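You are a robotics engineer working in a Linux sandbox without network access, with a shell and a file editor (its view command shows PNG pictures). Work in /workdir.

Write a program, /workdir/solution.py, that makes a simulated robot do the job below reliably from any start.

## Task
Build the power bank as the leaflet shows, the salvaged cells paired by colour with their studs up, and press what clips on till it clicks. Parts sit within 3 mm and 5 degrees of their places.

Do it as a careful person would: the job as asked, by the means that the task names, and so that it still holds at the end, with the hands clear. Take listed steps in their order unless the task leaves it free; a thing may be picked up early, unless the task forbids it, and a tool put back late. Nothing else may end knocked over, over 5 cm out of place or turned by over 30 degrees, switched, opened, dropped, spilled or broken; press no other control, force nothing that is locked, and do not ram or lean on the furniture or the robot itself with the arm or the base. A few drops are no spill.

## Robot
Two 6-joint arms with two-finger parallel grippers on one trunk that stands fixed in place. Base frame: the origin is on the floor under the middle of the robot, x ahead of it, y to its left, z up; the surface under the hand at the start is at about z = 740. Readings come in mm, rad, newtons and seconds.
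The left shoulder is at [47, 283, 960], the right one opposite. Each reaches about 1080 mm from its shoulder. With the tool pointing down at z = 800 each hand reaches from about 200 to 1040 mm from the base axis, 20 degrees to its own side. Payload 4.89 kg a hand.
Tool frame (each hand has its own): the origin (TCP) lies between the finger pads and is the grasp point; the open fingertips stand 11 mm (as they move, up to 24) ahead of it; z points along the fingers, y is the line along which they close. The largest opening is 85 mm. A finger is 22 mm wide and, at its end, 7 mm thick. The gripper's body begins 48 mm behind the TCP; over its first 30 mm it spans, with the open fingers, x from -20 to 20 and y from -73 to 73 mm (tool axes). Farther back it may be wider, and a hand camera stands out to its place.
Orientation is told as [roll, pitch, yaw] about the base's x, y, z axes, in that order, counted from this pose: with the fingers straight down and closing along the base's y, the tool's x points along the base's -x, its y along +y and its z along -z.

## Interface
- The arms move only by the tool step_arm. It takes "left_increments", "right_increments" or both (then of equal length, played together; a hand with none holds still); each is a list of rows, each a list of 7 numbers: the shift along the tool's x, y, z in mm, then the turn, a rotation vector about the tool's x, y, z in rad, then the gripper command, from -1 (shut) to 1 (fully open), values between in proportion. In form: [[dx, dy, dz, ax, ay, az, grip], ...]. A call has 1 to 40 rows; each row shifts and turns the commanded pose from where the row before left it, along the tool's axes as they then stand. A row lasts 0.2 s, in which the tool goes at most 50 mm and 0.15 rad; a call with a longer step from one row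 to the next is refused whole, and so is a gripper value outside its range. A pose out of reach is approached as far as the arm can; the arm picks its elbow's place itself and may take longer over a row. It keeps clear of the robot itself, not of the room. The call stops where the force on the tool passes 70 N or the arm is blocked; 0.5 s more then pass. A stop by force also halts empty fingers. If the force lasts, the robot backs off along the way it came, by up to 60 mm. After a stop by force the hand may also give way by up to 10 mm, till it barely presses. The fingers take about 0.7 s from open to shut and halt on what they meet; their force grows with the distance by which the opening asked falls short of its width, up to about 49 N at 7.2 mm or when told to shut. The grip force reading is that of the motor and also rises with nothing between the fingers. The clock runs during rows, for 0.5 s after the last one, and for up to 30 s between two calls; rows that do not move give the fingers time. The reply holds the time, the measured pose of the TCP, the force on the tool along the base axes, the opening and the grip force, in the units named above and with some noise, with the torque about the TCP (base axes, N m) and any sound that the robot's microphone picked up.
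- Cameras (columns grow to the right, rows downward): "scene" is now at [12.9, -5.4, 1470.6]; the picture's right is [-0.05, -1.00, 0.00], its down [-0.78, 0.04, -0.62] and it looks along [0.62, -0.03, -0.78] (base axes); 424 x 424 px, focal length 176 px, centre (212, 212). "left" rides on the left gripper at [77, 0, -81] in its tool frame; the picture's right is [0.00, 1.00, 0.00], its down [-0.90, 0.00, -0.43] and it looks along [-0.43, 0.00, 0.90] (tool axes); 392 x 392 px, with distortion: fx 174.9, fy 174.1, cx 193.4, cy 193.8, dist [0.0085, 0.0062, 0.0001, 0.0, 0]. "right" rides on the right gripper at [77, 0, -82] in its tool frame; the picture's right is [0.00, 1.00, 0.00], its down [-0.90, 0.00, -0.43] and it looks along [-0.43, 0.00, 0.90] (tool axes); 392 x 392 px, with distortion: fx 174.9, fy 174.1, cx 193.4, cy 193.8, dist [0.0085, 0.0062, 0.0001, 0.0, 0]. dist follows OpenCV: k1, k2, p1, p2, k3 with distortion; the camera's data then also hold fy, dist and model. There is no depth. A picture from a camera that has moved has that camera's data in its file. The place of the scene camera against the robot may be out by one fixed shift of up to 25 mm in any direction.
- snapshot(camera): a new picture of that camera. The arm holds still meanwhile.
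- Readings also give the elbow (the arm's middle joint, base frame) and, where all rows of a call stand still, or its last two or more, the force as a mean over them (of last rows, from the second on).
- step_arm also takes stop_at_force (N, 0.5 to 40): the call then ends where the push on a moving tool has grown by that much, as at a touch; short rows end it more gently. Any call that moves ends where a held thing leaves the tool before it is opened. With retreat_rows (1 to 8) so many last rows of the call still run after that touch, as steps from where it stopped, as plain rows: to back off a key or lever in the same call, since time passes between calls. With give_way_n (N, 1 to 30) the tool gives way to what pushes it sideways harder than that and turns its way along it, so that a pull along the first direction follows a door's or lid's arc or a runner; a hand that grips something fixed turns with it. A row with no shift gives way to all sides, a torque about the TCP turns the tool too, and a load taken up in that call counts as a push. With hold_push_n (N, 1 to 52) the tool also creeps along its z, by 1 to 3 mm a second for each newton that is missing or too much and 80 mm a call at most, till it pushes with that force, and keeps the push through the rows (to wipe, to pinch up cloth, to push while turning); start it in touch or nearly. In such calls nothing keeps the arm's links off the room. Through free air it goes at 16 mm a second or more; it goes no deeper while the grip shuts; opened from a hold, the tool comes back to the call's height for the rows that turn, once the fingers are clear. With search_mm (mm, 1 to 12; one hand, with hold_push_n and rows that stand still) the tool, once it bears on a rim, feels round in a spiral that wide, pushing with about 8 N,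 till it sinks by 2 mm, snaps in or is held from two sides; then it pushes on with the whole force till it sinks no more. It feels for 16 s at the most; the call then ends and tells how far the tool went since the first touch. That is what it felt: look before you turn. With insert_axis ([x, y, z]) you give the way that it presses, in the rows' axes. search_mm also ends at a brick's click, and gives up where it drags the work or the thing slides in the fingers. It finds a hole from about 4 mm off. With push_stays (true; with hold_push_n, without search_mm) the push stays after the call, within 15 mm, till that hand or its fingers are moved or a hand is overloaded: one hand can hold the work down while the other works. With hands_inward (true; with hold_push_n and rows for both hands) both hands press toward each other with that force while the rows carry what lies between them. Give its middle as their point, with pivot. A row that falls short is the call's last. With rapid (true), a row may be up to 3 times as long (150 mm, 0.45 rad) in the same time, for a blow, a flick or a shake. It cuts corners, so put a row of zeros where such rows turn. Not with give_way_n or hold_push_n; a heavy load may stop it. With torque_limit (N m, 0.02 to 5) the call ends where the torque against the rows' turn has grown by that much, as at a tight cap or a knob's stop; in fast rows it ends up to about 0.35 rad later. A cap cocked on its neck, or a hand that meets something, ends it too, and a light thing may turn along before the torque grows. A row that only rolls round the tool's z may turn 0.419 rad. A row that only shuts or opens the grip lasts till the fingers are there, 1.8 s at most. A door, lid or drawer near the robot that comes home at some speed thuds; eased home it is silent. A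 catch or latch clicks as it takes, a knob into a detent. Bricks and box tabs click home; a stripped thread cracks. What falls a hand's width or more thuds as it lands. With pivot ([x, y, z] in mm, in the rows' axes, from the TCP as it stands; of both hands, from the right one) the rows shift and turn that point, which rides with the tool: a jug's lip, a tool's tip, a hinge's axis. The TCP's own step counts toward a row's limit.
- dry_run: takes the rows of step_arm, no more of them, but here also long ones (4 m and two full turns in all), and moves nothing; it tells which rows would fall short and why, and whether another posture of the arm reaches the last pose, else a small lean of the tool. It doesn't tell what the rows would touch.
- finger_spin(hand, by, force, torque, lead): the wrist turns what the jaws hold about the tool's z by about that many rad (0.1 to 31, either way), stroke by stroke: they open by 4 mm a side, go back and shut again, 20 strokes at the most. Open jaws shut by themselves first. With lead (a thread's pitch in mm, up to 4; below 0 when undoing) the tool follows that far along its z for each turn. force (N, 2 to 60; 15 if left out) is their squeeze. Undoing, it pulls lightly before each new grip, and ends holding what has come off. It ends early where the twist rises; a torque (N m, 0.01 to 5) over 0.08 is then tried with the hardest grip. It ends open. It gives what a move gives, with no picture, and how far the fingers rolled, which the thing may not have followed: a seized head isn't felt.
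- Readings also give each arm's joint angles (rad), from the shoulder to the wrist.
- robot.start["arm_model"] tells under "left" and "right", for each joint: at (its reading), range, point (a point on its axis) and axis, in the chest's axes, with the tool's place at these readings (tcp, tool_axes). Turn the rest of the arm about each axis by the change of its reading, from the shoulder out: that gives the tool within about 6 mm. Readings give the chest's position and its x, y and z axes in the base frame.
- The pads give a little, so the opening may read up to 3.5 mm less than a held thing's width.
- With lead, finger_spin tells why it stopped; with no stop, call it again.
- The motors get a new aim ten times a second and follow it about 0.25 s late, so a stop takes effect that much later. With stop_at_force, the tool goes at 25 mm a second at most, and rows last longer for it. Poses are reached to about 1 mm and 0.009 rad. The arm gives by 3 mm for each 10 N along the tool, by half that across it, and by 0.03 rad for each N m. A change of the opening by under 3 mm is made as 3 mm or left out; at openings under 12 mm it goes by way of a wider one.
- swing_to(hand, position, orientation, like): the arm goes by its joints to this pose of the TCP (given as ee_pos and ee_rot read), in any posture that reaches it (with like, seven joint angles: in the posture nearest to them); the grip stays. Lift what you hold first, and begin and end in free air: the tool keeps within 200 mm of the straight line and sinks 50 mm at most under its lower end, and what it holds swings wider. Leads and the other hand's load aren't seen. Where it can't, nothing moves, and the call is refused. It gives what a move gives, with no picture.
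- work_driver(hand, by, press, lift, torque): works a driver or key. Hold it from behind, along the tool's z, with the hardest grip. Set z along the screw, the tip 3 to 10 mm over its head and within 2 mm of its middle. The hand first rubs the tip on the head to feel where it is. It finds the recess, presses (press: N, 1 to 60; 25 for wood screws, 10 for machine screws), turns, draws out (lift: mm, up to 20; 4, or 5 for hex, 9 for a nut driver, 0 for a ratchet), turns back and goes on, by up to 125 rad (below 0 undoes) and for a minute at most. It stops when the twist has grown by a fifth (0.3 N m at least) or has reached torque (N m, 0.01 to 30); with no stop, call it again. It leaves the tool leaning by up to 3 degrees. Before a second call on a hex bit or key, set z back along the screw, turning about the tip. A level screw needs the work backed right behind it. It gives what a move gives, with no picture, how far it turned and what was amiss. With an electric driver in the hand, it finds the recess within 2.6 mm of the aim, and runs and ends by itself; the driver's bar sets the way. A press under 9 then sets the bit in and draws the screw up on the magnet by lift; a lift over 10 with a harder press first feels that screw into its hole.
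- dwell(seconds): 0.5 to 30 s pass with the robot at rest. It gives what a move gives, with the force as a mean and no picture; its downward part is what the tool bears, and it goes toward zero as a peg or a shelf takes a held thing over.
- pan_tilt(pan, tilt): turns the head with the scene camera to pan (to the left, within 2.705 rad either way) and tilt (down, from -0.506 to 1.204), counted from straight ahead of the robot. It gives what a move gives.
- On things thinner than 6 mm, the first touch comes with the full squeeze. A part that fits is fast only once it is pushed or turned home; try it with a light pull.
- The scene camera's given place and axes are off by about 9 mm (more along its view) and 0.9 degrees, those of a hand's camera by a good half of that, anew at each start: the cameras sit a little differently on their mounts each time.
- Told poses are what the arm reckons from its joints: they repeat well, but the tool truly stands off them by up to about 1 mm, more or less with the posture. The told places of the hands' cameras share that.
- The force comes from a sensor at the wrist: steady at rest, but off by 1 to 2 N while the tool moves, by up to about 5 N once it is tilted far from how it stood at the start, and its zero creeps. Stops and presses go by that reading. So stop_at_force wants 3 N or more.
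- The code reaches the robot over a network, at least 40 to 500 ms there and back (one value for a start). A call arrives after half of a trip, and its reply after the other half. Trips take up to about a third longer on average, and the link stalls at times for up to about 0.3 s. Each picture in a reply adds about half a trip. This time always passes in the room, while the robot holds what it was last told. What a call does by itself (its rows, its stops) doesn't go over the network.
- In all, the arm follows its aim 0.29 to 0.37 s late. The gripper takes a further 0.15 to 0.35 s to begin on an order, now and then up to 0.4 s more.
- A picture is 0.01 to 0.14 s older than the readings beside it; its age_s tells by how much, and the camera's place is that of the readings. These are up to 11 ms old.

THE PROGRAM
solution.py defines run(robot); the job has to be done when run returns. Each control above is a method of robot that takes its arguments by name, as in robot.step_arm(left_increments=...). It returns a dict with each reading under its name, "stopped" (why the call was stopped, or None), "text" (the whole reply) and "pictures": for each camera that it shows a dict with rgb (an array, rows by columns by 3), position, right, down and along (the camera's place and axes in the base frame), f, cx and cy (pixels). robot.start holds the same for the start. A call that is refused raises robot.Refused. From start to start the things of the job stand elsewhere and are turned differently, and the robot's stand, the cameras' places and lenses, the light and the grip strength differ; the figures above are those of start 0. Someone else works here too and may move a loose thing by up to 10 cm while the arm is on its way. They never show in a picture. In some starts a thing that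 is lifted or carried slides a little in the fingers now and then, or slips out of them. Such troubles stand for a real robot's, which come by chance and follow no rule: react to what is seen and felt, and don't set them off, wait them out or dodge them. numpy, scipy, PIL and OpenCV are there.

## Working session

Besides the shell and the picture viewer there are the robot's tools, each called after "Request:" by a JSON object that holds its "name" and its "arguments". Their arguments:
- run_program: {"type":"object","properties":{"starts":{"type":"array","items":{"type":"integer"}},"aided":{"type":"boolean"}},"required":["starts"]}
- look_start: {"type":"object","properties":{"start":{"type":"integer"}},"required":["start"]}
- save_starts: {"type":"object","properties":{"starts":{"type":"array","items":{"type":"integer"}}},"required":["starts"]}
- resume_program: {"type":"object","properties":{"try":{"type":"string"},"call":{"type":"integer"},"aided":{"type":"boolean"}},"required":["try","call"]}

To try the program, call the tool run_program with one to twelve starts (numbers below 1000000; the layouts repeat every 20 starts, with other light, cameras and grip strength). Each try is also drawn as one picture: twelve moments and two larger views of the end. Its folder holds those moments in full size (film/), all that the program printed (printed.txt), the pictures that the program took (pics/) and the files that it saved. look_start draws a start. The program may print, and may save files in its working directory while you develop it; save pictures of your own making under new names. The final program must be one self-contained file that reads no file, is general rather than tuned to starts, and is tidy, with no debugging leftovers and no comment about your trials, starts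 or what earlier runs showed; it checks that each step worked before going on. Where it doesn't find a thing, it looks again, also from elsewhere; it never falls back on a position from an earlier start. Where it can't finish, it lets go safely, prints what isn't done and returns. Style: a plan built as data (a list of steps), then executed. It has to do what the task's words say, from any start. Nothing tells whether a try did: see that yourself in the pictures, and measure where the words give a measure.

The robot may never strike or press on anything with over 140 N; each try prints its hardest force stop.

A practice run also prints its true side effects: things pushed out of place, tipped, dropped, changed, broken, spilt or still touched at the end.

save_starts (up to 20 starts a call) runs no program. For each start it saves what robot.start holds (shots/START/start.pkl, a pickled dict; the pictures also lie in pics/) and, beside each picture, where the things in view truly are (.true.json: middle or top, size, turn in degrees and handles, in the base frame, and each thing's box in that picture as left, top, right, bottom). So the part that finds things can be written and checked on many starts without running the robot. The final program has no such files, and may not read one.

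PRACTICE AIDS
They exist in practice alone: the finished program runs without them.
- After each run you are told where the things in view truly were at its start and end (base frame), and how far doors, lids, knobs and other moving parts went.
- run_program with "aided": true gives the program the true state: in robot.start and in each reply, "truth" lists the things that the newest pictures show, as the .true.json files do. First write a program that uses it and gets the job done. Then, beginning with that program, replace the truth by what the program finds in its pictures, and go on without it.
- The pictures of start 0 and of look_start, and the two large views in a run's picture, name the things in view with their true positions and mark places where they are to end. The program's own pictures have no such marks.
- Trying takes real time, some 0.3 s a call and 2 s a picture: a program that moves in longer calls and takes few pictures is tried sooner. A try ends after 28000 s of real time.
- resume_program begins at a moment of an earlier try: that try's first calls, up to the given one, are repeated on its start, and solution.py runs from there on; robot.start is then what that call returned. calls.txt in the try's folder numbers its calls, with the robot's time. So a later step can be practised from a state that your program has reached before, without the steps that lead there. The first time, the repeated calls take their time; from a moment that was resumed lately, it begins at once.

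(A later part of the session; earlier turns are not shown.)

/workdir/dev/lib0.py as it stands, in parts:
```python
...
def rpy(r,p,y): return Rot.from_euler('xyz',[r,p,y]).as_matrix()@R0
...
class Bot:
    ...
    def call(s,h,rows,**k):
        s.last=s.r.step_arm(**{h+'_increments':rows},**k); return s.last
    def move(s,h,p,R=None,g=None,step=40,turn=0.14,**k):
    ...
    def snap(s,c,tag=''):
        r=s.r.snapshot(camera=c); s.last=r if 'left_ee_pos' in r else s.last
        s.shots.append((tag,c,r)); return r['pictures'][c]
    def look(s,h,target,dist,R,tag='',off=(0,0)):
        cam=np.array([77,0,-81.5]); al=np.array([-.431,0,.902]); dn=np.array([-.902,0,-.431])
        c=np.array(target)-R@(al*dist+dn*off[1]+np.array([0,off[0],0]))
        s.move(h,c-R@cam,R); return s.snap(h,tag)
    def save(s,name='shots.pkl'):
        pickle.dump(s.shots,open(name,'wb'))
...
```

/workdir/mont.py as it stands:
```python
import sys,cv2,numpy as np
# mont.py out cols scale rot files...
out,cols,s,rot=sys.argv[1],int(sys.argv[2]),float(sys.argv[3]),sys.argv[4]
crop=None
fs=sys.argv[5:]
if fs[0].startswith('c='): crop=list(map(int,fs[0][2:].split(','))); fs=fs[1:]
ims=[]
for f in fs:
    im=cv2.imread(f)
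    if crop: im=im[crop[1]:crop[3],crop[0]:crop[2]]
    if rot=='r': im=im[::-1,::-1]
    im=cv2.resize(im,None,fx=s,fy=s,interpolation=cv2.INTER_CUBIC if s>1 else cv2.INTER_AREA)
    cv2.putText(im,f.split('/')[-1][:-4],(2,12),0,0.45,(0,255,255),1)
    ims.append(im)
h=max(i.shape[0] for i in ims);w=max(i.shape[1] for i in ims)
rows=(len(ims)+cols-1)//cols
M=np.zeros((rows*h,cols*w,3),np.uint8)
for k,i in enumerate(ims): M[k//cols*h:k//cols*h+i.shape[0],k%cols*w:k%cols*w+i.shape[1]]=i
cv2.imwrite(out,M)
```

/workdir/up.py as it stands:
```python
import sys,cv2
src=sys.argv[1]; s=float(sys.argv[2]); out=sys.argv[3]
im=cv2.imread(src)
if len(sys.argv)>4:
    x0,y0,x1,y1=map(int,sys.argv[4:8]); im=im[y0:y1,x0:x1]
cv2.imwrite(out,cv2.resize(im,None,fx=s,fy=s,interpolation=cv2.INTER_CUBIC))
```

View /workdir/v/a.png

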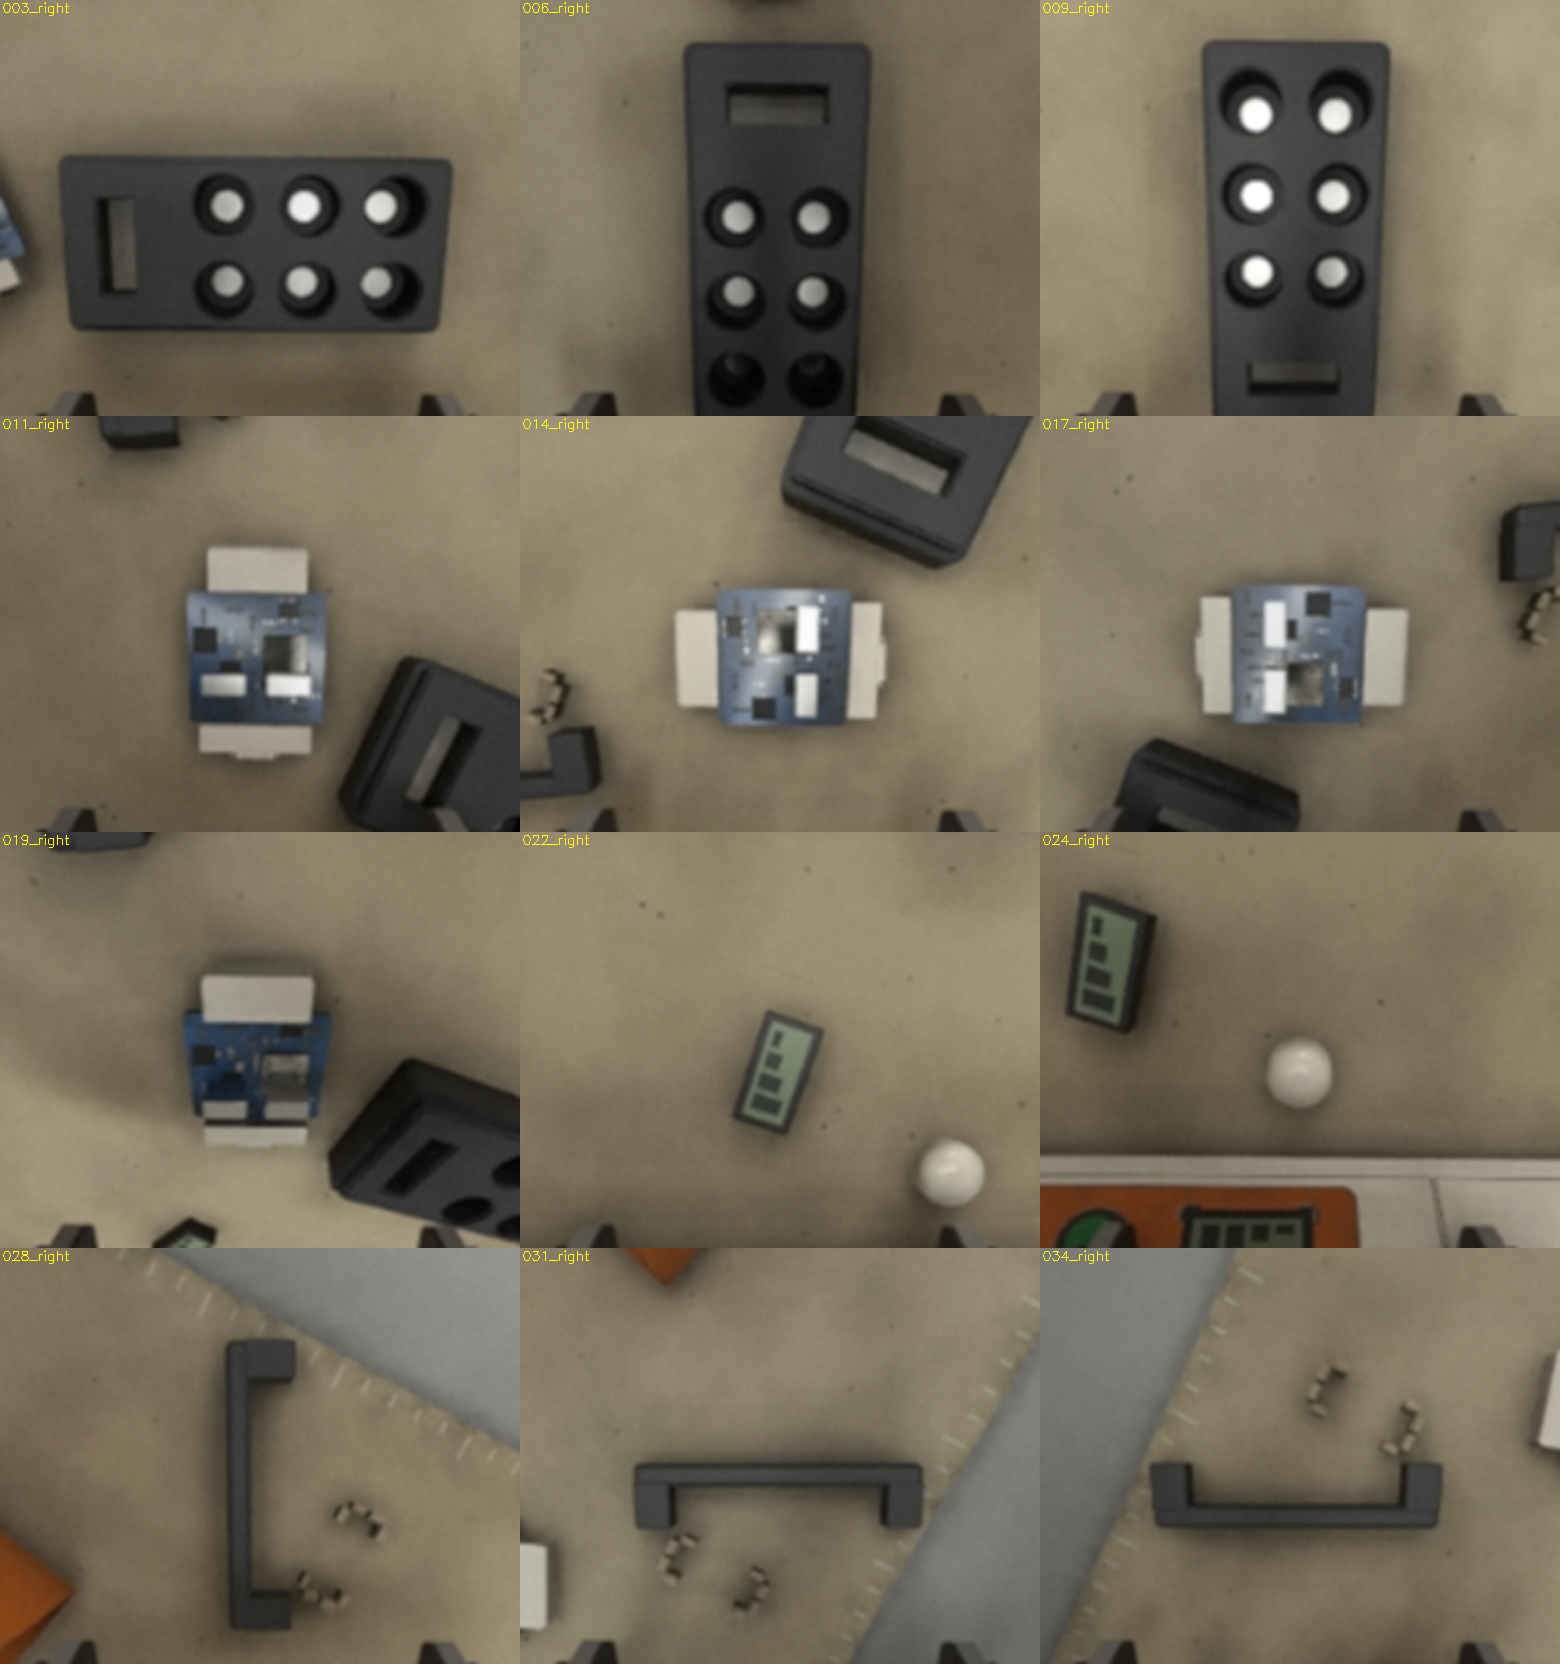

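View /workdir/v/b.png

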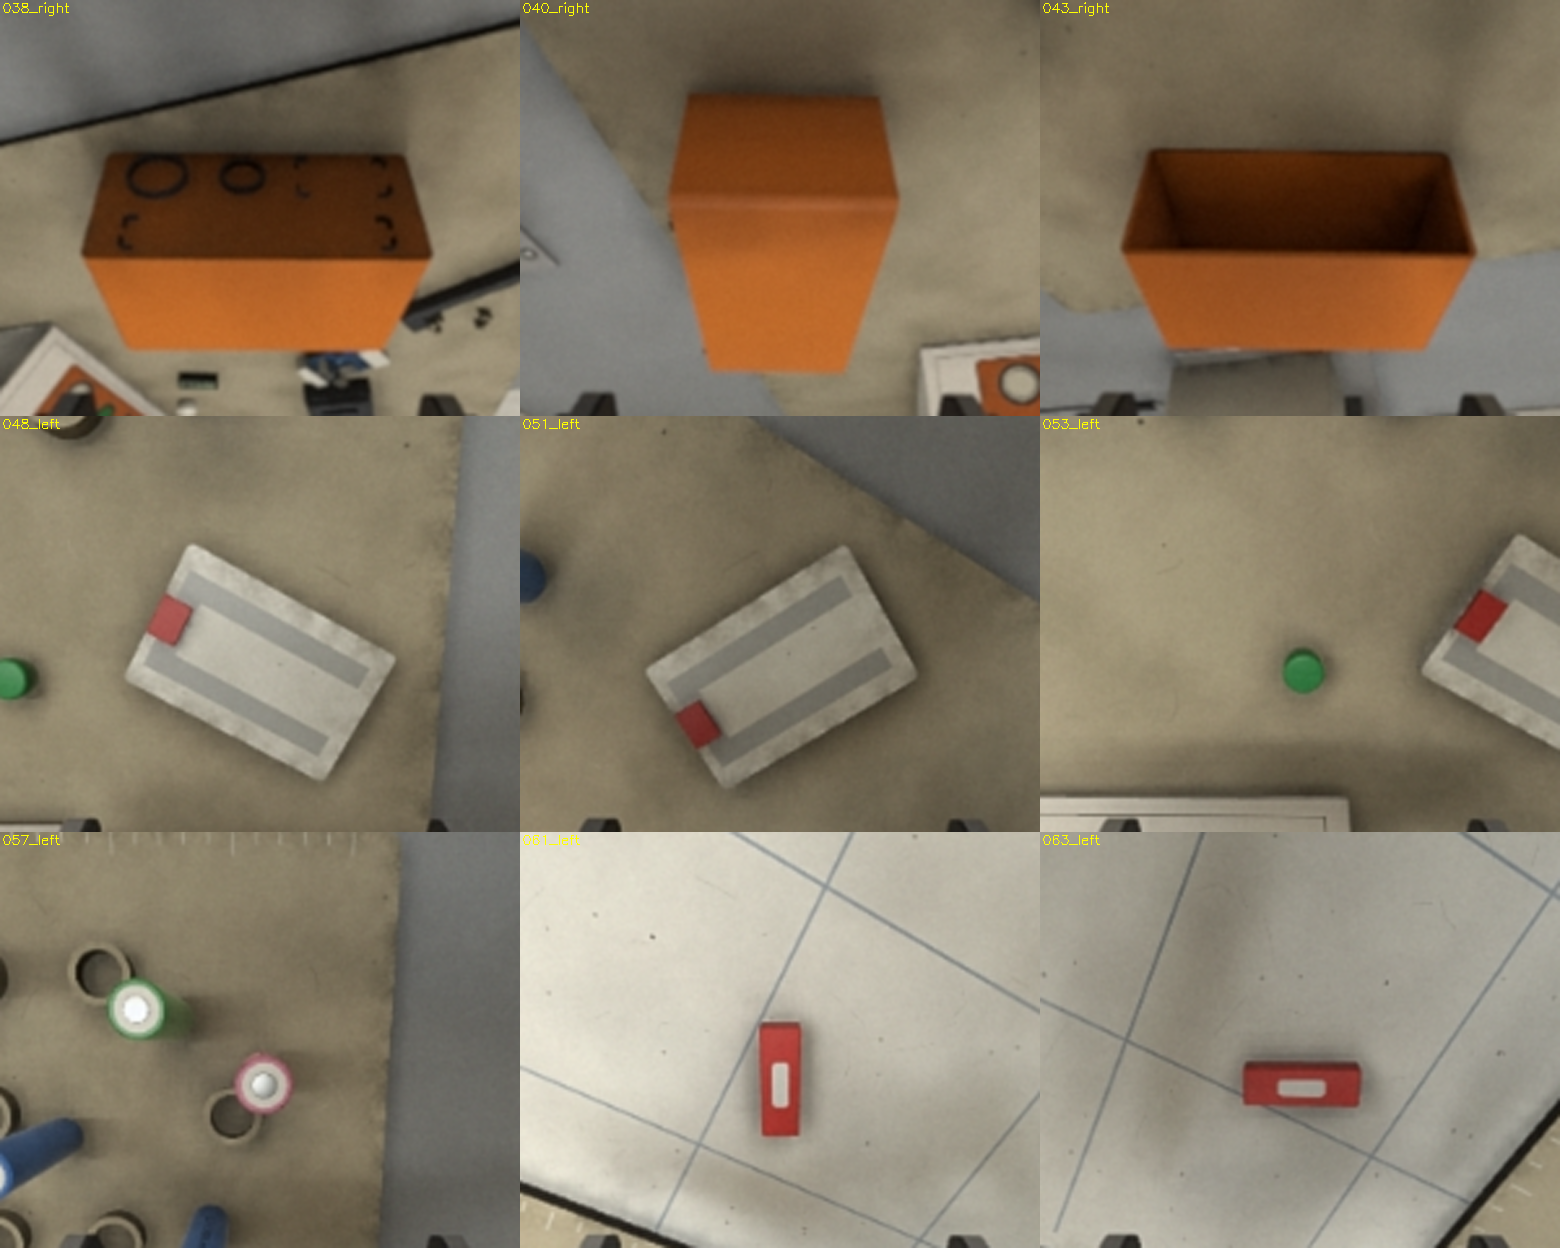

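View /workdir/runs/005_start0/film.png

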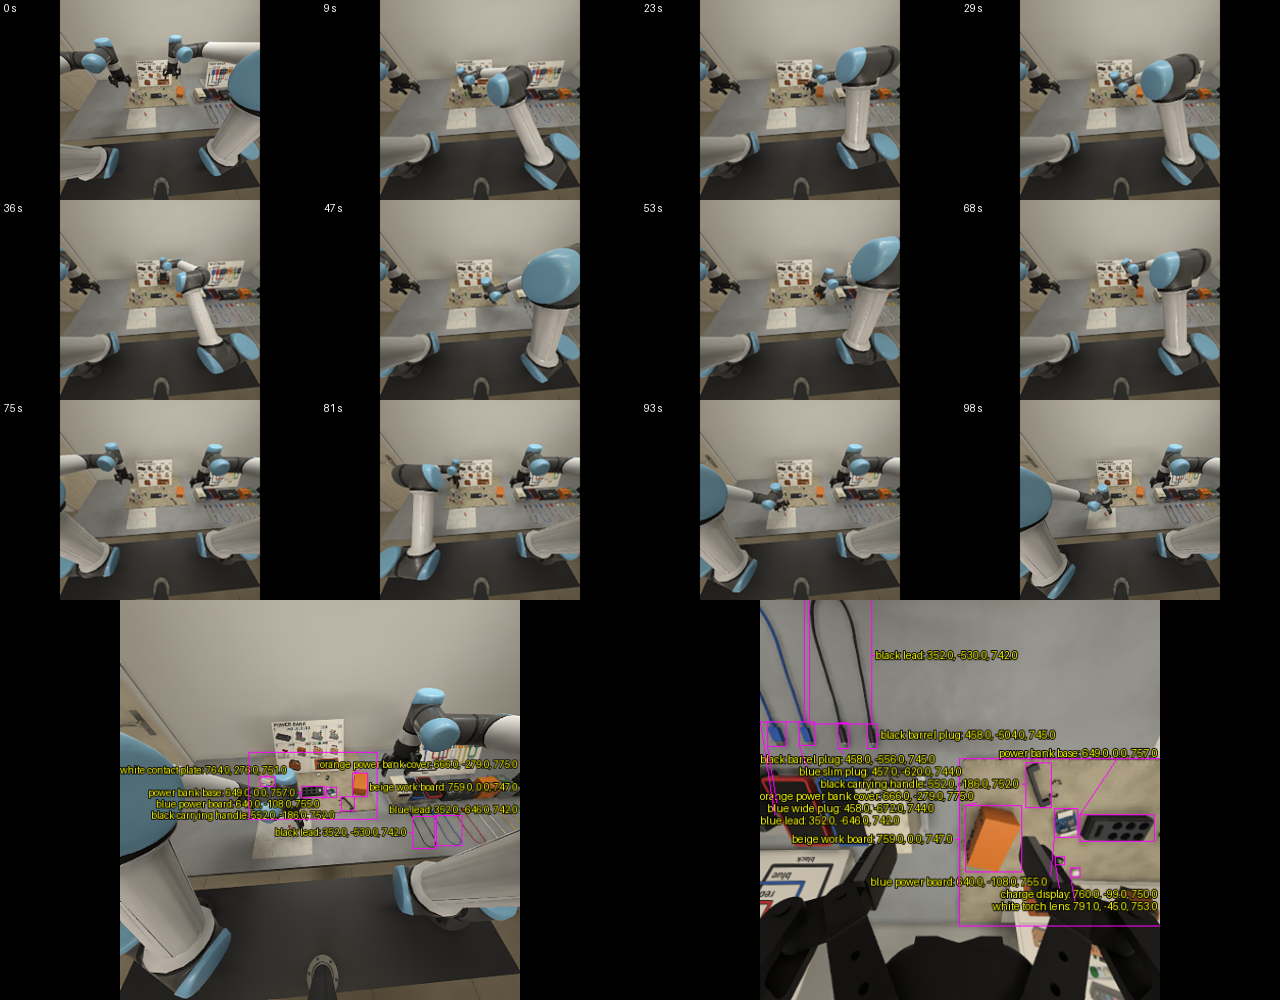

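```bash
cd /workdir; ls runs/005_start0/film; head -5 runs/005_start0/calls.txt | cut -c1-200; python3 -c "
import pickle
s=pickle.load(open('runs/005_start0/shots.pkl','rb'))
print(s[0][2].keys()); print(s[0][2]['truth'][-3:])
from PIL import Image; import glob
print(Image.open(sorted(glob.glob('runs/005_start0/film/*'))[0]).size)"; pip list 2>/dev/null | head -40; which gcc g++ cc
```

```text
00_0s.png
01_9s.png
02_23s.png
03_29s.png
04_36s.png
05_47s.png
06_53s.png
07_68s.png
08_75s.png
09_81s.png
10_93s.png
11_98s.png
1 2.1 s step_arm
2 4.6 s step_arm
3 4.9 s snapshot
4 8.6 s step_arm
5 8.9 s snapshot
dict_keys(['stopped', 'text', 'taken', 'truth', 'pictures'])
[{'name': 'black carrying handle', 'centre': [552.0, -186.0, 752.0], 'size': [96.0, 12.0, 22.0], 'yaw': 27.0, 'tilt': 90, 'foot_top_z': [746.0, 758.0]}, {'name': 'power bank base', 'centre': [649.0, 0.0, 757.0], 'size': [126.0, 58.0, 22.0], 'yaw': -90.0, 'tilt': 0, 'foot_top_z': [746.0, 768.0]}, {'name': 'beige work board', 'centre': [759.0, 0.0, 747.0], 'size': [680.0, 520.0, 15.0], 'yaw': -90.0, 'tilt': 0, 'foot_top_z': [740.0, 755.0]}]
(640, 400)which: no gcc in (/usr/local/sbin:/usr/local/bin:/usr/sbin:/usr/bin:/sbin:/bin)
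which: no g++ in (/usr/local/sbin:/usr/local/bin:/usr/sbin:/usr/bin:/sbin:/bin)
which: no cc in (/usr/local/sbin:/usr/local/bin:/usr/sbin:/usr/bin:/sbin:/bin)
```

```bash
cd /workdir; cat > dev/e1.py <<'E'
def run(robot):
    b=Bot(robot)
    h='right'
    def P(tag):
        r=b.last; print(tag,r[h+'_ee_pos'],r[h+'_ee_rot'],r[h+'_force'],r[h+'_gripper_width'],r['time'],r['stopped'])
    b.move('left',[450,450,1050])
    b.move(h,[560,-60,850],rpy(0,0,0)); P('move')
    b.last=robot.dwell(seconds=1); P('dwell')
    b.call(h,[[0,0,0,0,0,0,1]]); P('zero')
    b.call(h,[[0,0,0,0,0,0,1]]); P('zero')
    for k in range(4): b.call(h,[[0,.3,0,0,0,0,1]]); P('y.3')
    for k in range(3): b.call(h,[[0,-.3,0,0,0,0,1]]); P('y-.3')
    for g in (1,.5,0,-.4,-.7,-1):
        b.move(h,[560,-60,790],rpy(0,0,0),g); b.call(h,[[0,0,0,0,0,0,g]]*3)
        b.shots.append(('g',h,b.last)); b.snap(h,'fingers')
        b.call(h,[[0,0,2,0,0,0,g]]*20,stop_at_force=5); P('touch %g'%g)
    print(b.last['text'][:300])
    b.move(h,[560,-60,850],rpy(0,0,0),1)
    for h in('right','left'):
        if h=='left': b.move('right',[500,-400,1050],rpy(0,0,0))
        for yaw,pitch,dist in((0,20,150),(60,10,170),(120,20,150),(60,-10,200),(0,-15,160),(-60,10,170),(-120,20,150),(-60,-10,200),(0,25,260)):
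            b.look(h,[649,0,768],dist,rpy(0,pitch*D,yaw*D),'base',off=(0,-25))
    b.save()
E
sed -i "s/s.shots.append((tag,c,r)); return/s.shots.append((tag,c,r,s.last)); return/" dev/lib0.py
cat dev/lib0.py dev/e1.py > solution.py
```

```text
(no output)
```

Request:
{"name": "run_program", "arguments": {"starts": [0]}}

```text
start 0: the program ran to its end; ended at 130 s after 74 calls; force stops 0; side effects: none; picture: runs/006_start0/film.png
truly, at the start (base frame, mm): green round cell middle [577.0, 244.0, 778.0], turned -47.0 degrees; green round cell middle [669.0, 119.0, 778.0], turned -23.0 degrees; pink round cell middle [600.0, 283.0, 778.0], turned -109.0 degrees; pink round cell middle [559.0, 160.0, 778.0], turned -90.0 degrees; blue round cell middle [672.0, 259.0, 778.0], turned -100.0 degrees; blue round cell middle [630.0, 192.0, 778.0], turned 39.0 degrees; white contact plate middle [764.0, 276.0, 751.0], turned -118.0 degrees; blue power board middle [640.0, -108.0, 755.0], turned -158.0 degrees; red fuse link middle [423.0, 119.0, 744.0], turned -153.0 degrees; orange power bank cover middle [666.0, -279.0, 775.0], turned -14.0 degrees; charge display middle [760.0, -99.0, 750.0], turned -19.0 degrees; green power button middle [768.0, 192.0, 751.0], turned 176.0 degrees; white torch lens middle [791.0, -45.0, 753.0], turned -24.0 degrees; black carrying handle middle [552.0, -186.0, 752.0], turned 27.0 degrees; power bank base middle [649.0, 0.0, 757.0], turned -90.0 degrees; beige work board middle [759.0, 0.0, 747.0], turned -90.0 degrees
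truly, at the end (base frame, mm): green round cell middle [577.0, 244.0, 778.0], turned -47.0 degrees; green round cell middle [669.0, 119.0, 778.0], turned -23.0 degrees; pink round cell middle [600.0, 283.0, 778.0], turned -109.0 degrees; pink round cell middle [559.0, 160.0, 778.0], turned -90.0 degrees; blue round cell middle [672.0, 259.0, 778.0], turned -100.0 degrees; blue round cell middle [630.0, 192.0, 778.0], turned 39.0 degrees; white contact plate middle [764.0, 276.0, 751.0], turned -118.0 degrees; blue power board middle [640.0, -108.0, 755.0], turned -158.0 degrees; red fuse link middle [423.0, 119.0, 744.0], turned -153.0 degrees; orange power bank cover middle [666.0, -279.0, 775.0], turned -14.0 degrees; charge display middle [760.0, -99.0, 750.0], turned -19.0 degrees; green power button middle [768.0, 192.0, 751.0], turned 176.0 degrees; white torch lens middle [791.0, -45.0, 753.0], turned -24.0 degrees; black carrying handle middle [552.0, -186.0, 752.0], turned 27.0 degrees; power bank base middle [649.0, 0.0, 757.0], turned -90.0 degrees; beige work board middle [759.0, 0.0, 747.0], turned -90.0 degrees
0, 0.0] [-0.3, 0.4, -0.4] 85.2 4.2 None
dwell [559.6, -59.6, 849.7] [0.0, 0.0, 0.0] [0.4, 0.8, 0.4] 85.2 6.0 None
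zero [559.6, -59.6, 849.7] [0.0, 0.0, 0.0] [0.3, 1.3, 0.1] 85.2 7.3 None
zero [559.6, -59.6, 849.7] [0.0, 0.0, 0.0] [0.5, 0.9, -0.2] 85.2 8.6 None
y.3 [559.6, -59.6, 849.7] [0.0, 0.0, 0.0] [0.3, 0.5, 0.4] 85.2 9.8 None
y.3 [559.6, -59.6, 849.7] [0.0, 0.0, 0.0] [0.4, 0.9, 0.3] 85.2 11.1 None
y.3 [559.9, -58.7, 849.7] [0.0, 0.0, 0.0] [0.7, 0.6, 0.4] 85.2 12.3 None
y.3 [559.9, -58.8, 849.7] [0.0, 0.0, 0.0] [0.5, 0.8, 0.3] 85.2 13.6 None
y-.3 [559.9, -58.8, 849.7] [0.0, 0.0, 0.0] [0.4, 0.8, 0.1] 85.2 14.8 None
y-.3 [559.9, -58.8, 849.7] [0.0, 0.0, 0.0] [0.7, 0.9, 0.3] 85.2 16.1 None
y-.3 [559.7, -59.8, 849.6] [0.0, 0.0, 0.0] [0.3, 0.3, 0.0] 85.2 17.4 None
touch 1 [560.0, -59.9, 756.7] [0.0, 0.0, 0.0] [0.1, -0.1, 1.2] 85.2 25.8 stopped in row 20 (right hand): the force on the tool changed by as much as was asked; the commanded pose now lies on the row's line, as far along as the tool got
touch 0.5 [560.1, -59.3, 763.7] [0.0, 0.0, 0.0] [-0.5, 0.4, 1.5] 64.4 34.0 stopped in row 16 (right hand): the force on the tool changed by as much as was asked; the commanded pose now lies on the row's line, as far along as the tool got
touch 0 [559.9, -60.8, 768.1] [0.0, 0.0, 0.0] [-0.7, 1.1, 0.4] 42.4 41.8 stopped in row 14 (right hand): the force on the tool changed by as much as was asked; the commanded pose now lies on the row's line, as far along as the tool got
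touch -0.4 [560.0, -59.8, 769.9] [0.0, 0.0, 0.0] [-0.2, -0.3, 0.7] 25.2 49.4 stopped in row 13 (right hand): the force on the tool changed by as much as was asked; the commanded pose now lies on the row's line, as far along as the tool got
touch -0.7 [560.8, -59.9, 770.0] [0.0, 0.0, 0.0] [-0.5, 0.1, 0.4] 12.4 56.9 stopped in row 12 (right hand): the force on the tool changed by as much as was asked; the commanded pose now lies on the row's line, as far along as the tool got
touch -1 [559.2, -59.8, 769.8] [0.0, 0.0, 0.0] [-0.1, 0.2, 1.0] 0.0 64.6 stopped in row 13 (right hand): the force on the tool changed by as much as was asked; the commanded pose now lies on the row's line, as far along as the tool got
time: 64.6
left_ee_pos: [449.7, 449.7, 1049.8]
left_ee_rot: [0.0, 0.0, -0.002]
left_force: [0.0, -0.4, -0.6]
left_moment: [0.11, 0.0, 0.0]
left_gripper_width: 85.2
left_finger_force: 0.2
left_joint angles: [-0.426, -0.281, 0.0, 2.047, 1.768, 1.571, -0.428]
left_elbow: [-44.1, 365.0, 1368.0]
right_ee
```

```bash
cd /workdir
cat > dev/geo.py <<'E'
import numpy as np, cv2
from scipy.spatial.transform import Rotation
DEG=np.pi/180
def unit(v):
    v=np.asarray(v,float); return v/np.linalg.norm(v,axis=-1,keepdims=True)
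def pose(p=(0,0,0),R=None):
    T=np.eye(4); T[:3,3]=p
    if R is not None: T[:3,:3]=R
    return T
def rot(v): return Rotation.from_rotvec(v).as_matrix()
def rotvec(R): return Rotation.from_matrix(R[:3,:3]).as_rotvec()
def inv(T): return pose(-T[:3,:3].T@T[:3,3],T[:3,:3].T)
def apply(T,P): return np.asarray(P,float)@T[:3,:3].T+T[:3,3]
def rect(x,y,sx,sy,r=0):
    if not r: return np.array([[x+sx/2,y+sy/2],[x-sx/2,y+sy/2],[x-sx/2,y-sy/2],[x+sx/2,y-sy/2]])
    out=[]
    for k,(a,b) in enumerate(((1,1),(-1,1),(-1,-1),(1,-1))):
        for t in (k+np.linspace(0,1,4))*np.pi/2:
            out.append([x+a*(sx/2-r)+r*np.cos(t),y+b*(sy/2-r)+r*np.sin(t)])
    return np.array(out)
def circle(x,y,r,n=24):
    t=np.arange(n)*2*np.pi/n
    return np.c_[x+r*np.cos(t),y+r*np.sin(t)]
class Prism:
    def __init__(s,outline,z0,z1,colour=None,frame=np.eye(4),edges=True):
        n=len(outline); lo=np.c_[outline,np.full(n,z0)]; hi=np.c_[outline,np.full(n,z1)]
        d=np.roll(outline,-1,0)-outline; side=np.c_[unit(np.c_[d[:,1],-d[:,0]]),np.zeros(n)]
        up=np.array([0,0,1.]); R=frame[:3,:3]; s.colour=colour; s.flat=z0==z1
        s.corners=apply(frame,np.r_[lo,hi])
        s.normals=np.r_[side,[up,-up]]@R.T
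        s.offsets=(s.normals*s.corners[[*range(n),n,0]]).sum(1)
        E=[]
        for i in range(n):
            j=(i+1)%n
            if s.flat: E.append((hi[i],hi[j],up,up,0)); continue
            E+=[(hi[i],hi[j],up,side[i],0),(lo[i],lo[j],-up,side[i],0),(lo[i],hi[i],side[i-1],side[i],side[i-1]@side[i]>.5)]
        s.edges=[(apply(frame,a),apply(frame,b),R@n1,R@n2,sm) for a,b,n1,n2,sm in E] if edges else []
    def hides(s,eye,P,margin=0.):
        num=s.offsets+margin-s.normals@eye; den=(P-eye)@s.normals.T
        den=np.where(np.abs(den)<1e-9,1e-9,den); t=num/den
        enter=np.where(den<0,t,0).max(1); leave=np.where(den>0,t,1).min(1)
        return enter<np.minimum(leave,1)
class Shape:
    def __init__(s,prisms,spacing=1.5):
        s.prisms=prisms; s.solids=[p for p in prisms if not p.flat]; rows=[]
        for k,p in enumerate(prisms):
            for a,b,n1,n2,sm in p.edges:
                L=np.linalg.norm(b-a); n=max(1,int(L/spacing+.237))
                for t in (np.arange(n)+.5)/n: rows.append([*(a+t*(b-a)),*((b-a)/L),*n1,*n2,sm,k])
        A=np.array(rows); s.P,s.t,s.n1,s.n2,s.smooth,s.owner=A[:,:3],A[:,3:6],A[:,6:9],A[:,9:12],A[:,12]>0,A[:,13].astype(int)
    def visible(s,eye):
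        v=unit(eye-s.P); a=(v*s.n1).sum(1); b=(v*s.n2).sum(1)
        outline=(a>0)!=(b>0)
        ok=outline|((a>0)&(b>0)&~s.smooth)
        for p in s.solids:
            i=np.flatnonzero(ok); ok[i[p.hides(eye,s.P[i],-.15)]]=False
        return ok,outline
class View:
    def __init__(s,pic,name=''):
        s.name=name; s.rgb=pic['rgb']; s.img=cv2.GaussianBlur(pic['rgb'].astype(np.float32),(0,0),.5)
        u,_,w=np.linalg.svd(np.c_[pic['right'],pic['down'],pic['along']])
        s.told=pose(pic['position'],u@w); s.T=s.told
        s.f=np.array([pic['f'],pic.get('fy',pic['f'])]); s.c=np.array([pic['cx'],pic['cy']])-PIX0
        s.dist=np.asarray(pic.get('dist',np.zeros(5)),float)
    def project(s,P):
        Q=(np.asarray(P,float)-s.T[:3,3])@s.T[:3,:3]; z=np.maximum(Q[...,2],1e-3); x=Q[...,0]/z; y=Q[...,1]/z
        k1,k2,p1,p2,k3=s.dist; r=np.minimum(x*x+y*y,4); k=1+r*(k1+r*(k2+r*k3))
        return np.stack([x*k+2*p1*x*y+p2*(r+2*x*x),y*k+p1*(r+2*y*y)+2*p2*x*y],-1)*s.f+s.c
    def sample(s,uv):
        return cv2.remap(s.img,uv[...,0].astype(np.float32),uv[...,1].astype(np.float32),cv2.INTER_CUBIC,borderMode=cv2.BORDER_REPLICATE)
PIX0=0.0
def find_edges(v,P,t,reach,thr=4):
    uv=v.project(P); d=unit(v.project(P+.5*t)-uv+1e-9); n=np.c_[-d[:,1],d[:,0]]
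    o=np.arange(-reach-1,reach+1.01,.25)
    prof=sum(v.sample(uv[:,None]+o[None,:,None]*n[:,None]+k*d[:,None]) for k in(-.7,0,.7))/3
    g=np.linalg.norm(prof[:,4:]-prof[:,:-4],axis=2); o=o[2:-2]
    pk=(g[:,1:-1]>=g[:,:-2])&(g[:,1:-1]>g[:,2:])
    sc=np.where(pk,g[:,1:-1]*np.exp(-.5*(o[1:-1]/(.7*reach))**2),0); k=sc.argmax(1)+1; i=np.arange(len(P))
    a,b,c=g[i,k-1],g[i,k],g[i,k+1]
    off=o[k]+.25*np.clip(.5*(a-c)/np.minimum(a-2*b+c,-1e-6),-1,1)
    st=np.where(sc.max(1)>0,b,0)
    H,W=v.rgb.shape[:2]; st[(uv<3).any(1)|(uv[:,0]>W-4)|(uv[:,1]>H-4)]=0
    return uv+off[:,None]*n,n,np.where(st>thr,st,0)
E
cat > dev/meas.py <<'E'
import sys,pickle; sys.path.insert(0,'dev')
from geo import *
import geo
def twist(x): return pose(x[:3],rot(np.array(x[3:6])/100))
def load(run,tag=None,cam=None):
    out=[]
    for s in pickle.load(open(f'runs/{run}/shots.pkl','rb')):
        if len(s)>2 and s[2].get('pictures') and (tag is None or s[0] in tag.split('|')) and cam in(None,s[1]):
            v=View(s[2]['pictures'][s[1]],s[1]); v.tag=s[0]; v.read=s[3] if len(s)>3 else None; v.truth=s[2].get('truth'); out.append(v)
    return out
def fit(views,build,x0,T0,mounts,free_mount=(),free_pose=(0,1,2,3,4,5),reaches=(6,4,3,2,2,1.5,1.5),fixed=(),mask=None,verbose=True,perview=False):
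    names=[k for k in x0 if k not in fixed]; x=dict(x0); T=T0.copy(); mounts=dict(mounts)
    for reach in reaches:
        sh=build(x); rows=[];res=[];wt=[]
        dS=[build({**x,k:x[k]+1e-3}) for k in names]; per=[]
        for v in views:
            v.T=v.told@mounts[v.name]
            ok,_=sh.visible(apply(inv(T),v.T[:3,3])); P=apply(T,sh.P[ok])
            q,n,st=find_edges(v,P,sh.t[ok]@T[:3,:3].T,reach)
            if mask: st=st*mask(v,q)
            uv=v.project(P); r=((uv-q)*n).sum(1)
            g=np.stack([((v.project(P+e*.01)-uv)*n).sum(1)/.01 for e in np.eye(3)],1)
            J=[np.c_[g,np.cross(P-T[:3,3],g)/100][:,list(free_pose)]]
            for m in free_mount:
                gc=g@v.T[:3,:3]; Pc=apply(inv(v.T),P); J.append(-np.c_[gc,np.cross(Pc,gc)/100]*(m==v.name))
            for d in dS: J.append((((d.P[ok]-sh.P[ok])@T[:3,:3].T*g).sum(1)/1e-3)[:,None])
            w=np.minimum(st/25,1)/(1+(r/(.25*reach))**2)
            rows.append(np.hstack(J));res.append(r);wt.append(w); v.dbg=(uv,q,st); per.append(np.sqrt((w*r*r).sum()/max(w.sum(),1e-6)))
        J=np.vstack(rows);r=np.concatenate(res);w=np.concatenate(wt)
        H=J.T@(J*w[:,None])+np.eye(J.shape[1])*.05; dx=-np.linalg.solve(H,J.T@(w*r)); sd=np.sqrt(np.diag(np.linalg.inv(H)))*.5
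        d=np.zeros(6); k=len(free_pose); d[list(free_pose)]=dx[:k]
        T=pose(T[:3,3]+d[:3],rot(d[3:]/100)@T[:3,:3])
        for m in free_mount: mounts[m]=mounts[m]@twist(dx[k:k+6]); k+=6
        for nm in names: x[nm]+=dx[k];k+=1
    if verbose:
        print('rms',np.round(per,2),'pos',T[:3,3].round(2),'eul',Rotation.from_matrix(T[:3,:3]).as_euler('xyz',True).round(2))
        print(' '.join(f'{k}={x[k]:.2f}({s:.2f})' for k,s in zip(names,sd[len(sd)-len(names):])))
        for m in free_mount: print(m,mounts[m][:3,3].round(2),(rotvec(mounts[m])/DEG).round(2))
    return T,x,mounts
def draw(views,out='v/a.png',half=90,scale=3,cols=3,centre=None):
    ims=[]
    for v in views:
        uv,q,st=v.dbg; c=np.round(uv.mean(0) if centre is None else v.project(centre)).astype(int)
        M=np.array([[scale,0,(half-c[0])*scale],[0,scale,(half-c[1])*scale]],float)
        im=cv2.warpAffine(v.rgb[:,:,::-1].copy(),M,(2*half*scale,)*2,flags=cv2.INTER_CUBIC)
        im=(255*(im/255.)**.75).astype(np.uint8)
        for p,s in zip(uv,st):
            a=np.round(M@[*p,1]).astype(int)
            if 0<=a.min() and a.max()<im.shape[0]-1: im[a[1]:a[1]+1+(scale>4),a[0]:a[0]+1+(scale>4)]=(0,255,255) if s>0 else (255,0,255)
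        ims.append(im)
    while len(ims)%cols: ims.append(ims[0]*0)
    cv2.imwrite(out,np.vstack([np.hstack(ims[i:i+cols]) for i in range(0,len(ims),cols)]))
def nofingers(v,q): return ~((q[:,1]>222)&((q[:,0]<145)|(q[:,0]>245)))&(q[:,1]<320)
E
cat > dev/m1.py <<'E'
from meas import *
def base(x):
    P=[Prism(rect(0,0,x['L'],x['W'],3),0,x['h']),Prism(rect(0,0,x['L2'],x['W2'],2),x['h'],x['H'])]
    for i in range(3):
        for s in(-1,1): P.append(Prism(circle(x['x0']+i*x['p'],s*x['q'],x['r']),x['H'],x['H']))
    P.append(Prism(rect(x['sx'],0,x['sw'],x['sl']),x['H'],x['H']))
    return Shape(P)
x0=dict(L=126,W=58,h=17,L2=122,W2=54,H=22,x0=-40,p=25,q=12.5,r=9.5,sx=45,sw=11,sl=31)
V=load('006_start0','base'); T0=pose([649,0,746],rot([0,0,-np.pi/2]))
M={'left':np.eye(4),'right':np.eye(4)}
def outline(x): return Shape(base(x).prisms[:2])
for cam in ('right','left'):
    vs=[v for v in V if v.name==cam]
    T,x,M=fit(vs,outline,x0,T0,M,[cam],fixed=list(x0),reaches=(14,12,10,8,6,4,3),mask=nofingers,free_pose=(0,1,2,5))
    T,x,M=fit(vs,base,x0,T,M,[cam],fixed=['H'],mask=nofingers)
pickle.dump(M,open('dev/M0.pkl','wb'))
draw([V[i] for i in (0,3,4,9,10,16)],half=85)
E
python3 dev/m1.py
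```

```text
rms [0.5  0.64 0.52 0.82 0.7  0.6  0.5  0.86 0.66] pos [6.4900e+02 1.0000e-01 7.4045e+02] eul [  0.     0.   -89.95]

right [-1.53 -4.01 -0.63] [-0.25  0.39 -0.35]
rms [0.24 0.3  0.22 0.59 0.37 0.2  0.24 0.65 0.25] pos [6.4946e+02 9.0000e-02 7.3965e+02] eul [ 1.880e+00 -2.000e-02 -9.033e+01]
L=128.73(0.25) W=59.41(0.13) h=21.15(0.18) L2=128.59(0.27) W2=59.14(0.13) x0=-44.94(0.12) p=28.48(0.08) q=15.27(0.05) r=8.72(0.04) sx=46.40(0.11) sw=11.56(0.09) sl=29.55(0.16)
right [-1.78 -3.54 -9.28] [-0.42  0.39  0.05]
rms [0.54 0.64 0.51 0.93 0.83 0.61 0.53 0.96 0.62] pos [ 6.4865e+02 -6.0000e-02  7.4083e+02] eul [  0.     0.   -89.31]

left [-1.7  -5.52  1.03] [ 0.05  0.06 -0.91]
rms [0.28 0.28 0.28 0.55 0.33 0.23 0.26 0.52 0.24] pos [ 6.4932e+02 -5.0000e-02  7.4163e+02] eul [ 2.470e+00 -2.000e-02 -8.937e+01]
L=128.98(0.26) W=59.38(0.13) h=14.67(0.20) L2=126.06(0.27) W2=57.95(0.13) x0=-44.68(0.11) p=28.08(0.08) q=14.50(0.05) r=9.08(0.03) sx=45.41(0.11) sw=11.35(0.09) sl=29.21(0.16)
left [-1.5  -6.15 -5.76] [-0.39 -0.01 -0.83]
```

View /workdir/v/a.png

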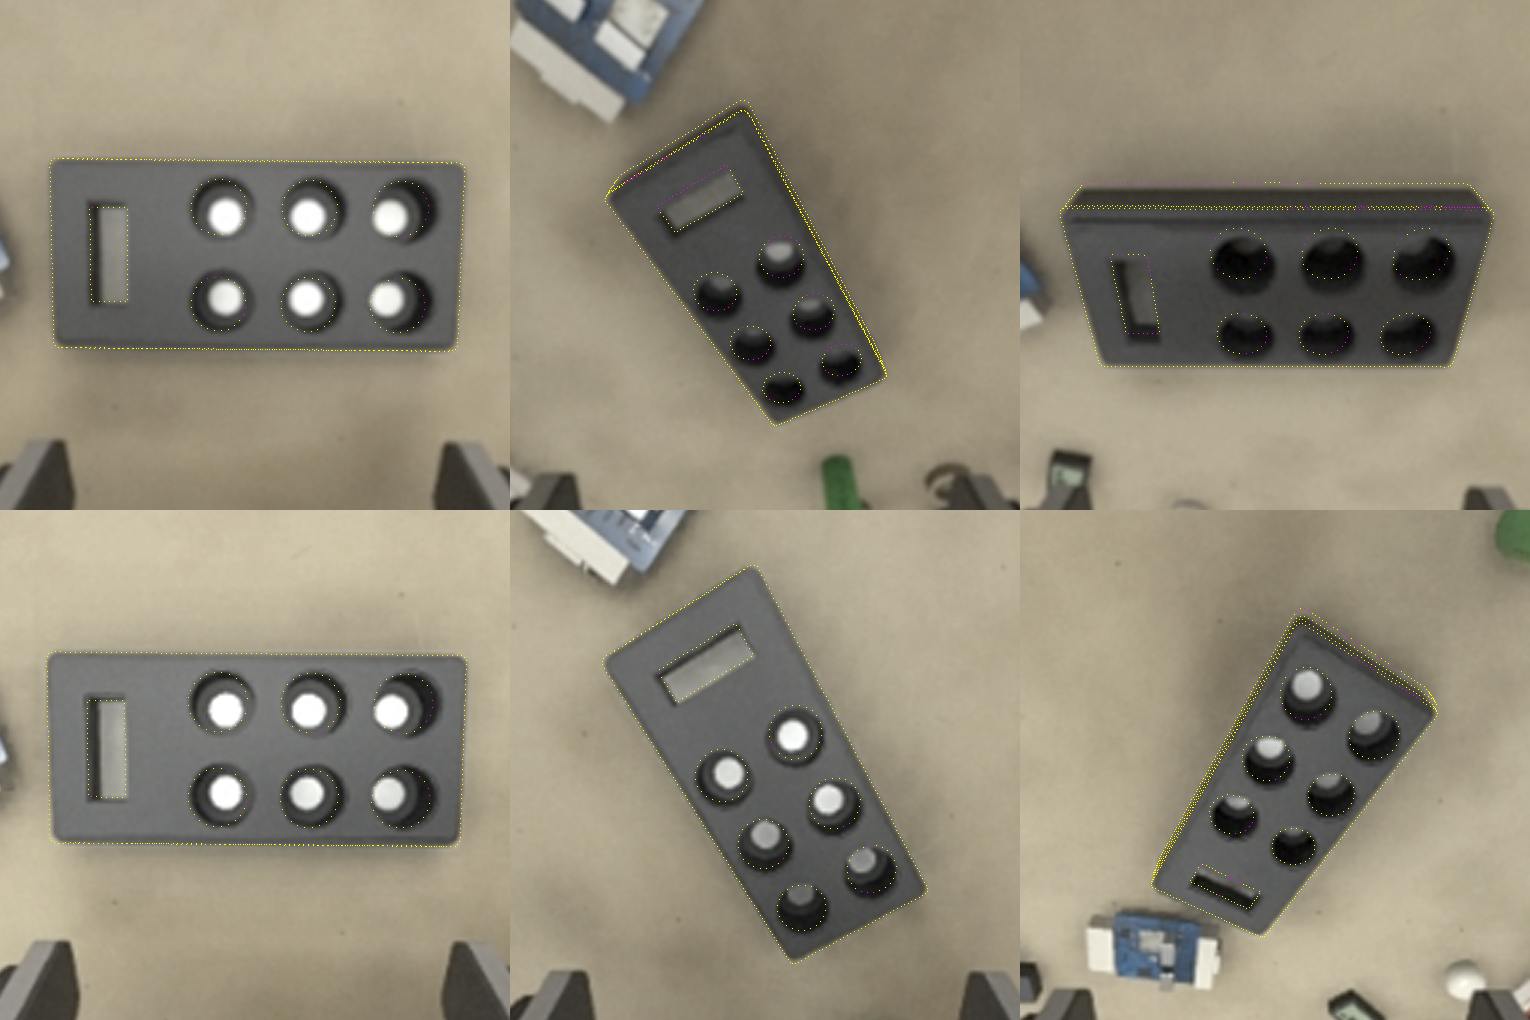

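```bash
cd /workdir; cat > dev/m1.py <<'E'
from meas import *
def base(x):
    P=[Prism(rect(0,0,x['L'],x['W'],3),0,x['h']),Prism(rect(0,0,x['L2'],x['W2'],2),x['h'],x['H'])]
    for i in range(3):
        for s in(-1,1): P.append(Prism(circle(x['x0']+i*x['p'],s*x['q'],x['r']),x['H'],x['H']))
    P.append(Prism(rect(x['sx'],0,x['sw'],x['sl']),x['H'],x['H']))
    return Shape(P)
x0=dict(L=126,W=58,h=16,L2=121,W2=53,H=22,x0=-42,p=26,q=13.5,r=9.3,sx=45,sw=11,sl=31)
V=load('006_start0','base'); T0=pose([649,0,746],rot([0,0,-np.pi/2]))
M={'left':twist([-1.6,-5.5,0,0,0,-1.5]),'right':twist([-1.5,-4,0,-.4,.6,-.5])}
def outline(x): return Shape(base(x).prisms[:2])
for cam in ('right','left'):
    vs=[v for v in V if v.name==cam]
    T,x,M=fit(vs,outline,x0,T0,M,[cam],fixed=list(x0),reaches=(8,6,4,3),mask=nofingers,free_pose=(0,1,5))
    T,x,M=fit(vs,base,x0,T,M,[cam],fixed=['H'],mask=nofingers,free_pose=(0,1,5),reaches=(3,3,2,2,2,1.5,1.5,1.5))
    T,x,M=fit(vs,base,x,T,M,[cam],fixed=['H'],mask=nofingers,reaches=(1.5,1.5,1.5))
pickle.dump(M,open('dev/M0.pkl','wb'))
draw([V[i] for i in (3,4,9,16)],half=75,scale=4,cols=2)
E
python3 dev/m1.py
```

```text
rms [0.58 0.75 0.63 0.61 0.6  0.65 0.54 0.61 0.6 ] pos [6.4883e+02 8.0000e-02 7.4600e+02] eul [  0.     0.   -89.95]

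right [-1.51 -4.39 -5.55] [-0.63  0.37 -0.34]
rms [0.24 0.29 0.2  0.46 0.39 0.29 0.2  0.5  0.33] pos [6.4884e+02 1.3000e-01 7.4600e+02] eul [  0.    0.  -89.8]
L=125.95(0.24) W=57.81(0.12) h=15.83(0.11) L2=121.03(0.25) W2=55.61(0.12) x0=-43.74(0.10) p=26.84(0.06) q=13.39(0.04) r=9.53(0.03) sx=43.95(0.10) sw=11.50(0.08) sl=30.57(0.18)
right [-1.57 -4.68 -5.95] [-0.67  0.42 -0.48]
rms [0.2  0.26 0.19 0.43 0.36 0.27 0.21 0.45 0.31] pos [6.4889e+02 1.2000e-01 7.4456e+02] eul [ 4.000e-02 -5.000e-02 -8.984e+01]
L=125.44(0.23) W=57.55(0.11) h=17.57(0.14) L2=121.78(0.25) W2=55.98(0.12) x0=-43.97(0.10) p=26.99(0.06) q=13.46(0.04) r=9.56(0.03) sx=44.20(0.10) sw=11.49(0.08) sl=31.05(0.16)
right [-1.58 -4.85 -5.57] [-0.7   0.42 -0.45]
rms [0.55 0.65 0.53 0.58 0.57 0.6  0.57 0.63 0.5 ] pos [ 6.4866e+02 -6.0000e-02  7.4600e+02] eul [  0.     0.   -89.52]

left [-1.76 -6.82 -3.79] [-0.56  0.04 -0.7 ]
rms [0.24 0.23 0.18 0.4  0.38 0.28 0.2  0.39 0.21] pos [ 6.4856e+02 -7.0000e-02  7.4600e+02] eul [  0.     0.   -89.04]
L=126.34(0.20) W=58.07(0.10) h=17.45(0.10) L2=122.49(0.22) W2=56.44(0.10) x0=-44.28(0.09) p=27.12(0.06) q=13.50(0.03) r=9.67(0.02) sx=44.30(0.08) sw=11.12(0.07) sl=30.44(0.16)
left [-1.53 -5.89 -6.11] [-0.34  0.04 -1.18]
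rms [0.23 0.21 0.19 0.38 0.37 0.26 0.18 0.36 0.18] pos [ 6.4858e+02 -8.0000e-02  7.4495e+02] eul [ 1.000e-02 -0.000e+00 -8.909e+01]
L=126.05(0.20) W=57.93(0.10) h=18.57(0.12) L2=123.10(0.22) W2=56.74(0.10) x0=-44.43(0.09) p=27.20(0.06) q=13.55(0.03) r=9.68(0.02) sx=44.40(0.08) sw=11.12(0.07) sl=30.51(0.16)
left [-1.56 -5.93 -5.78] [-0.33  0.05 -1.13]
```

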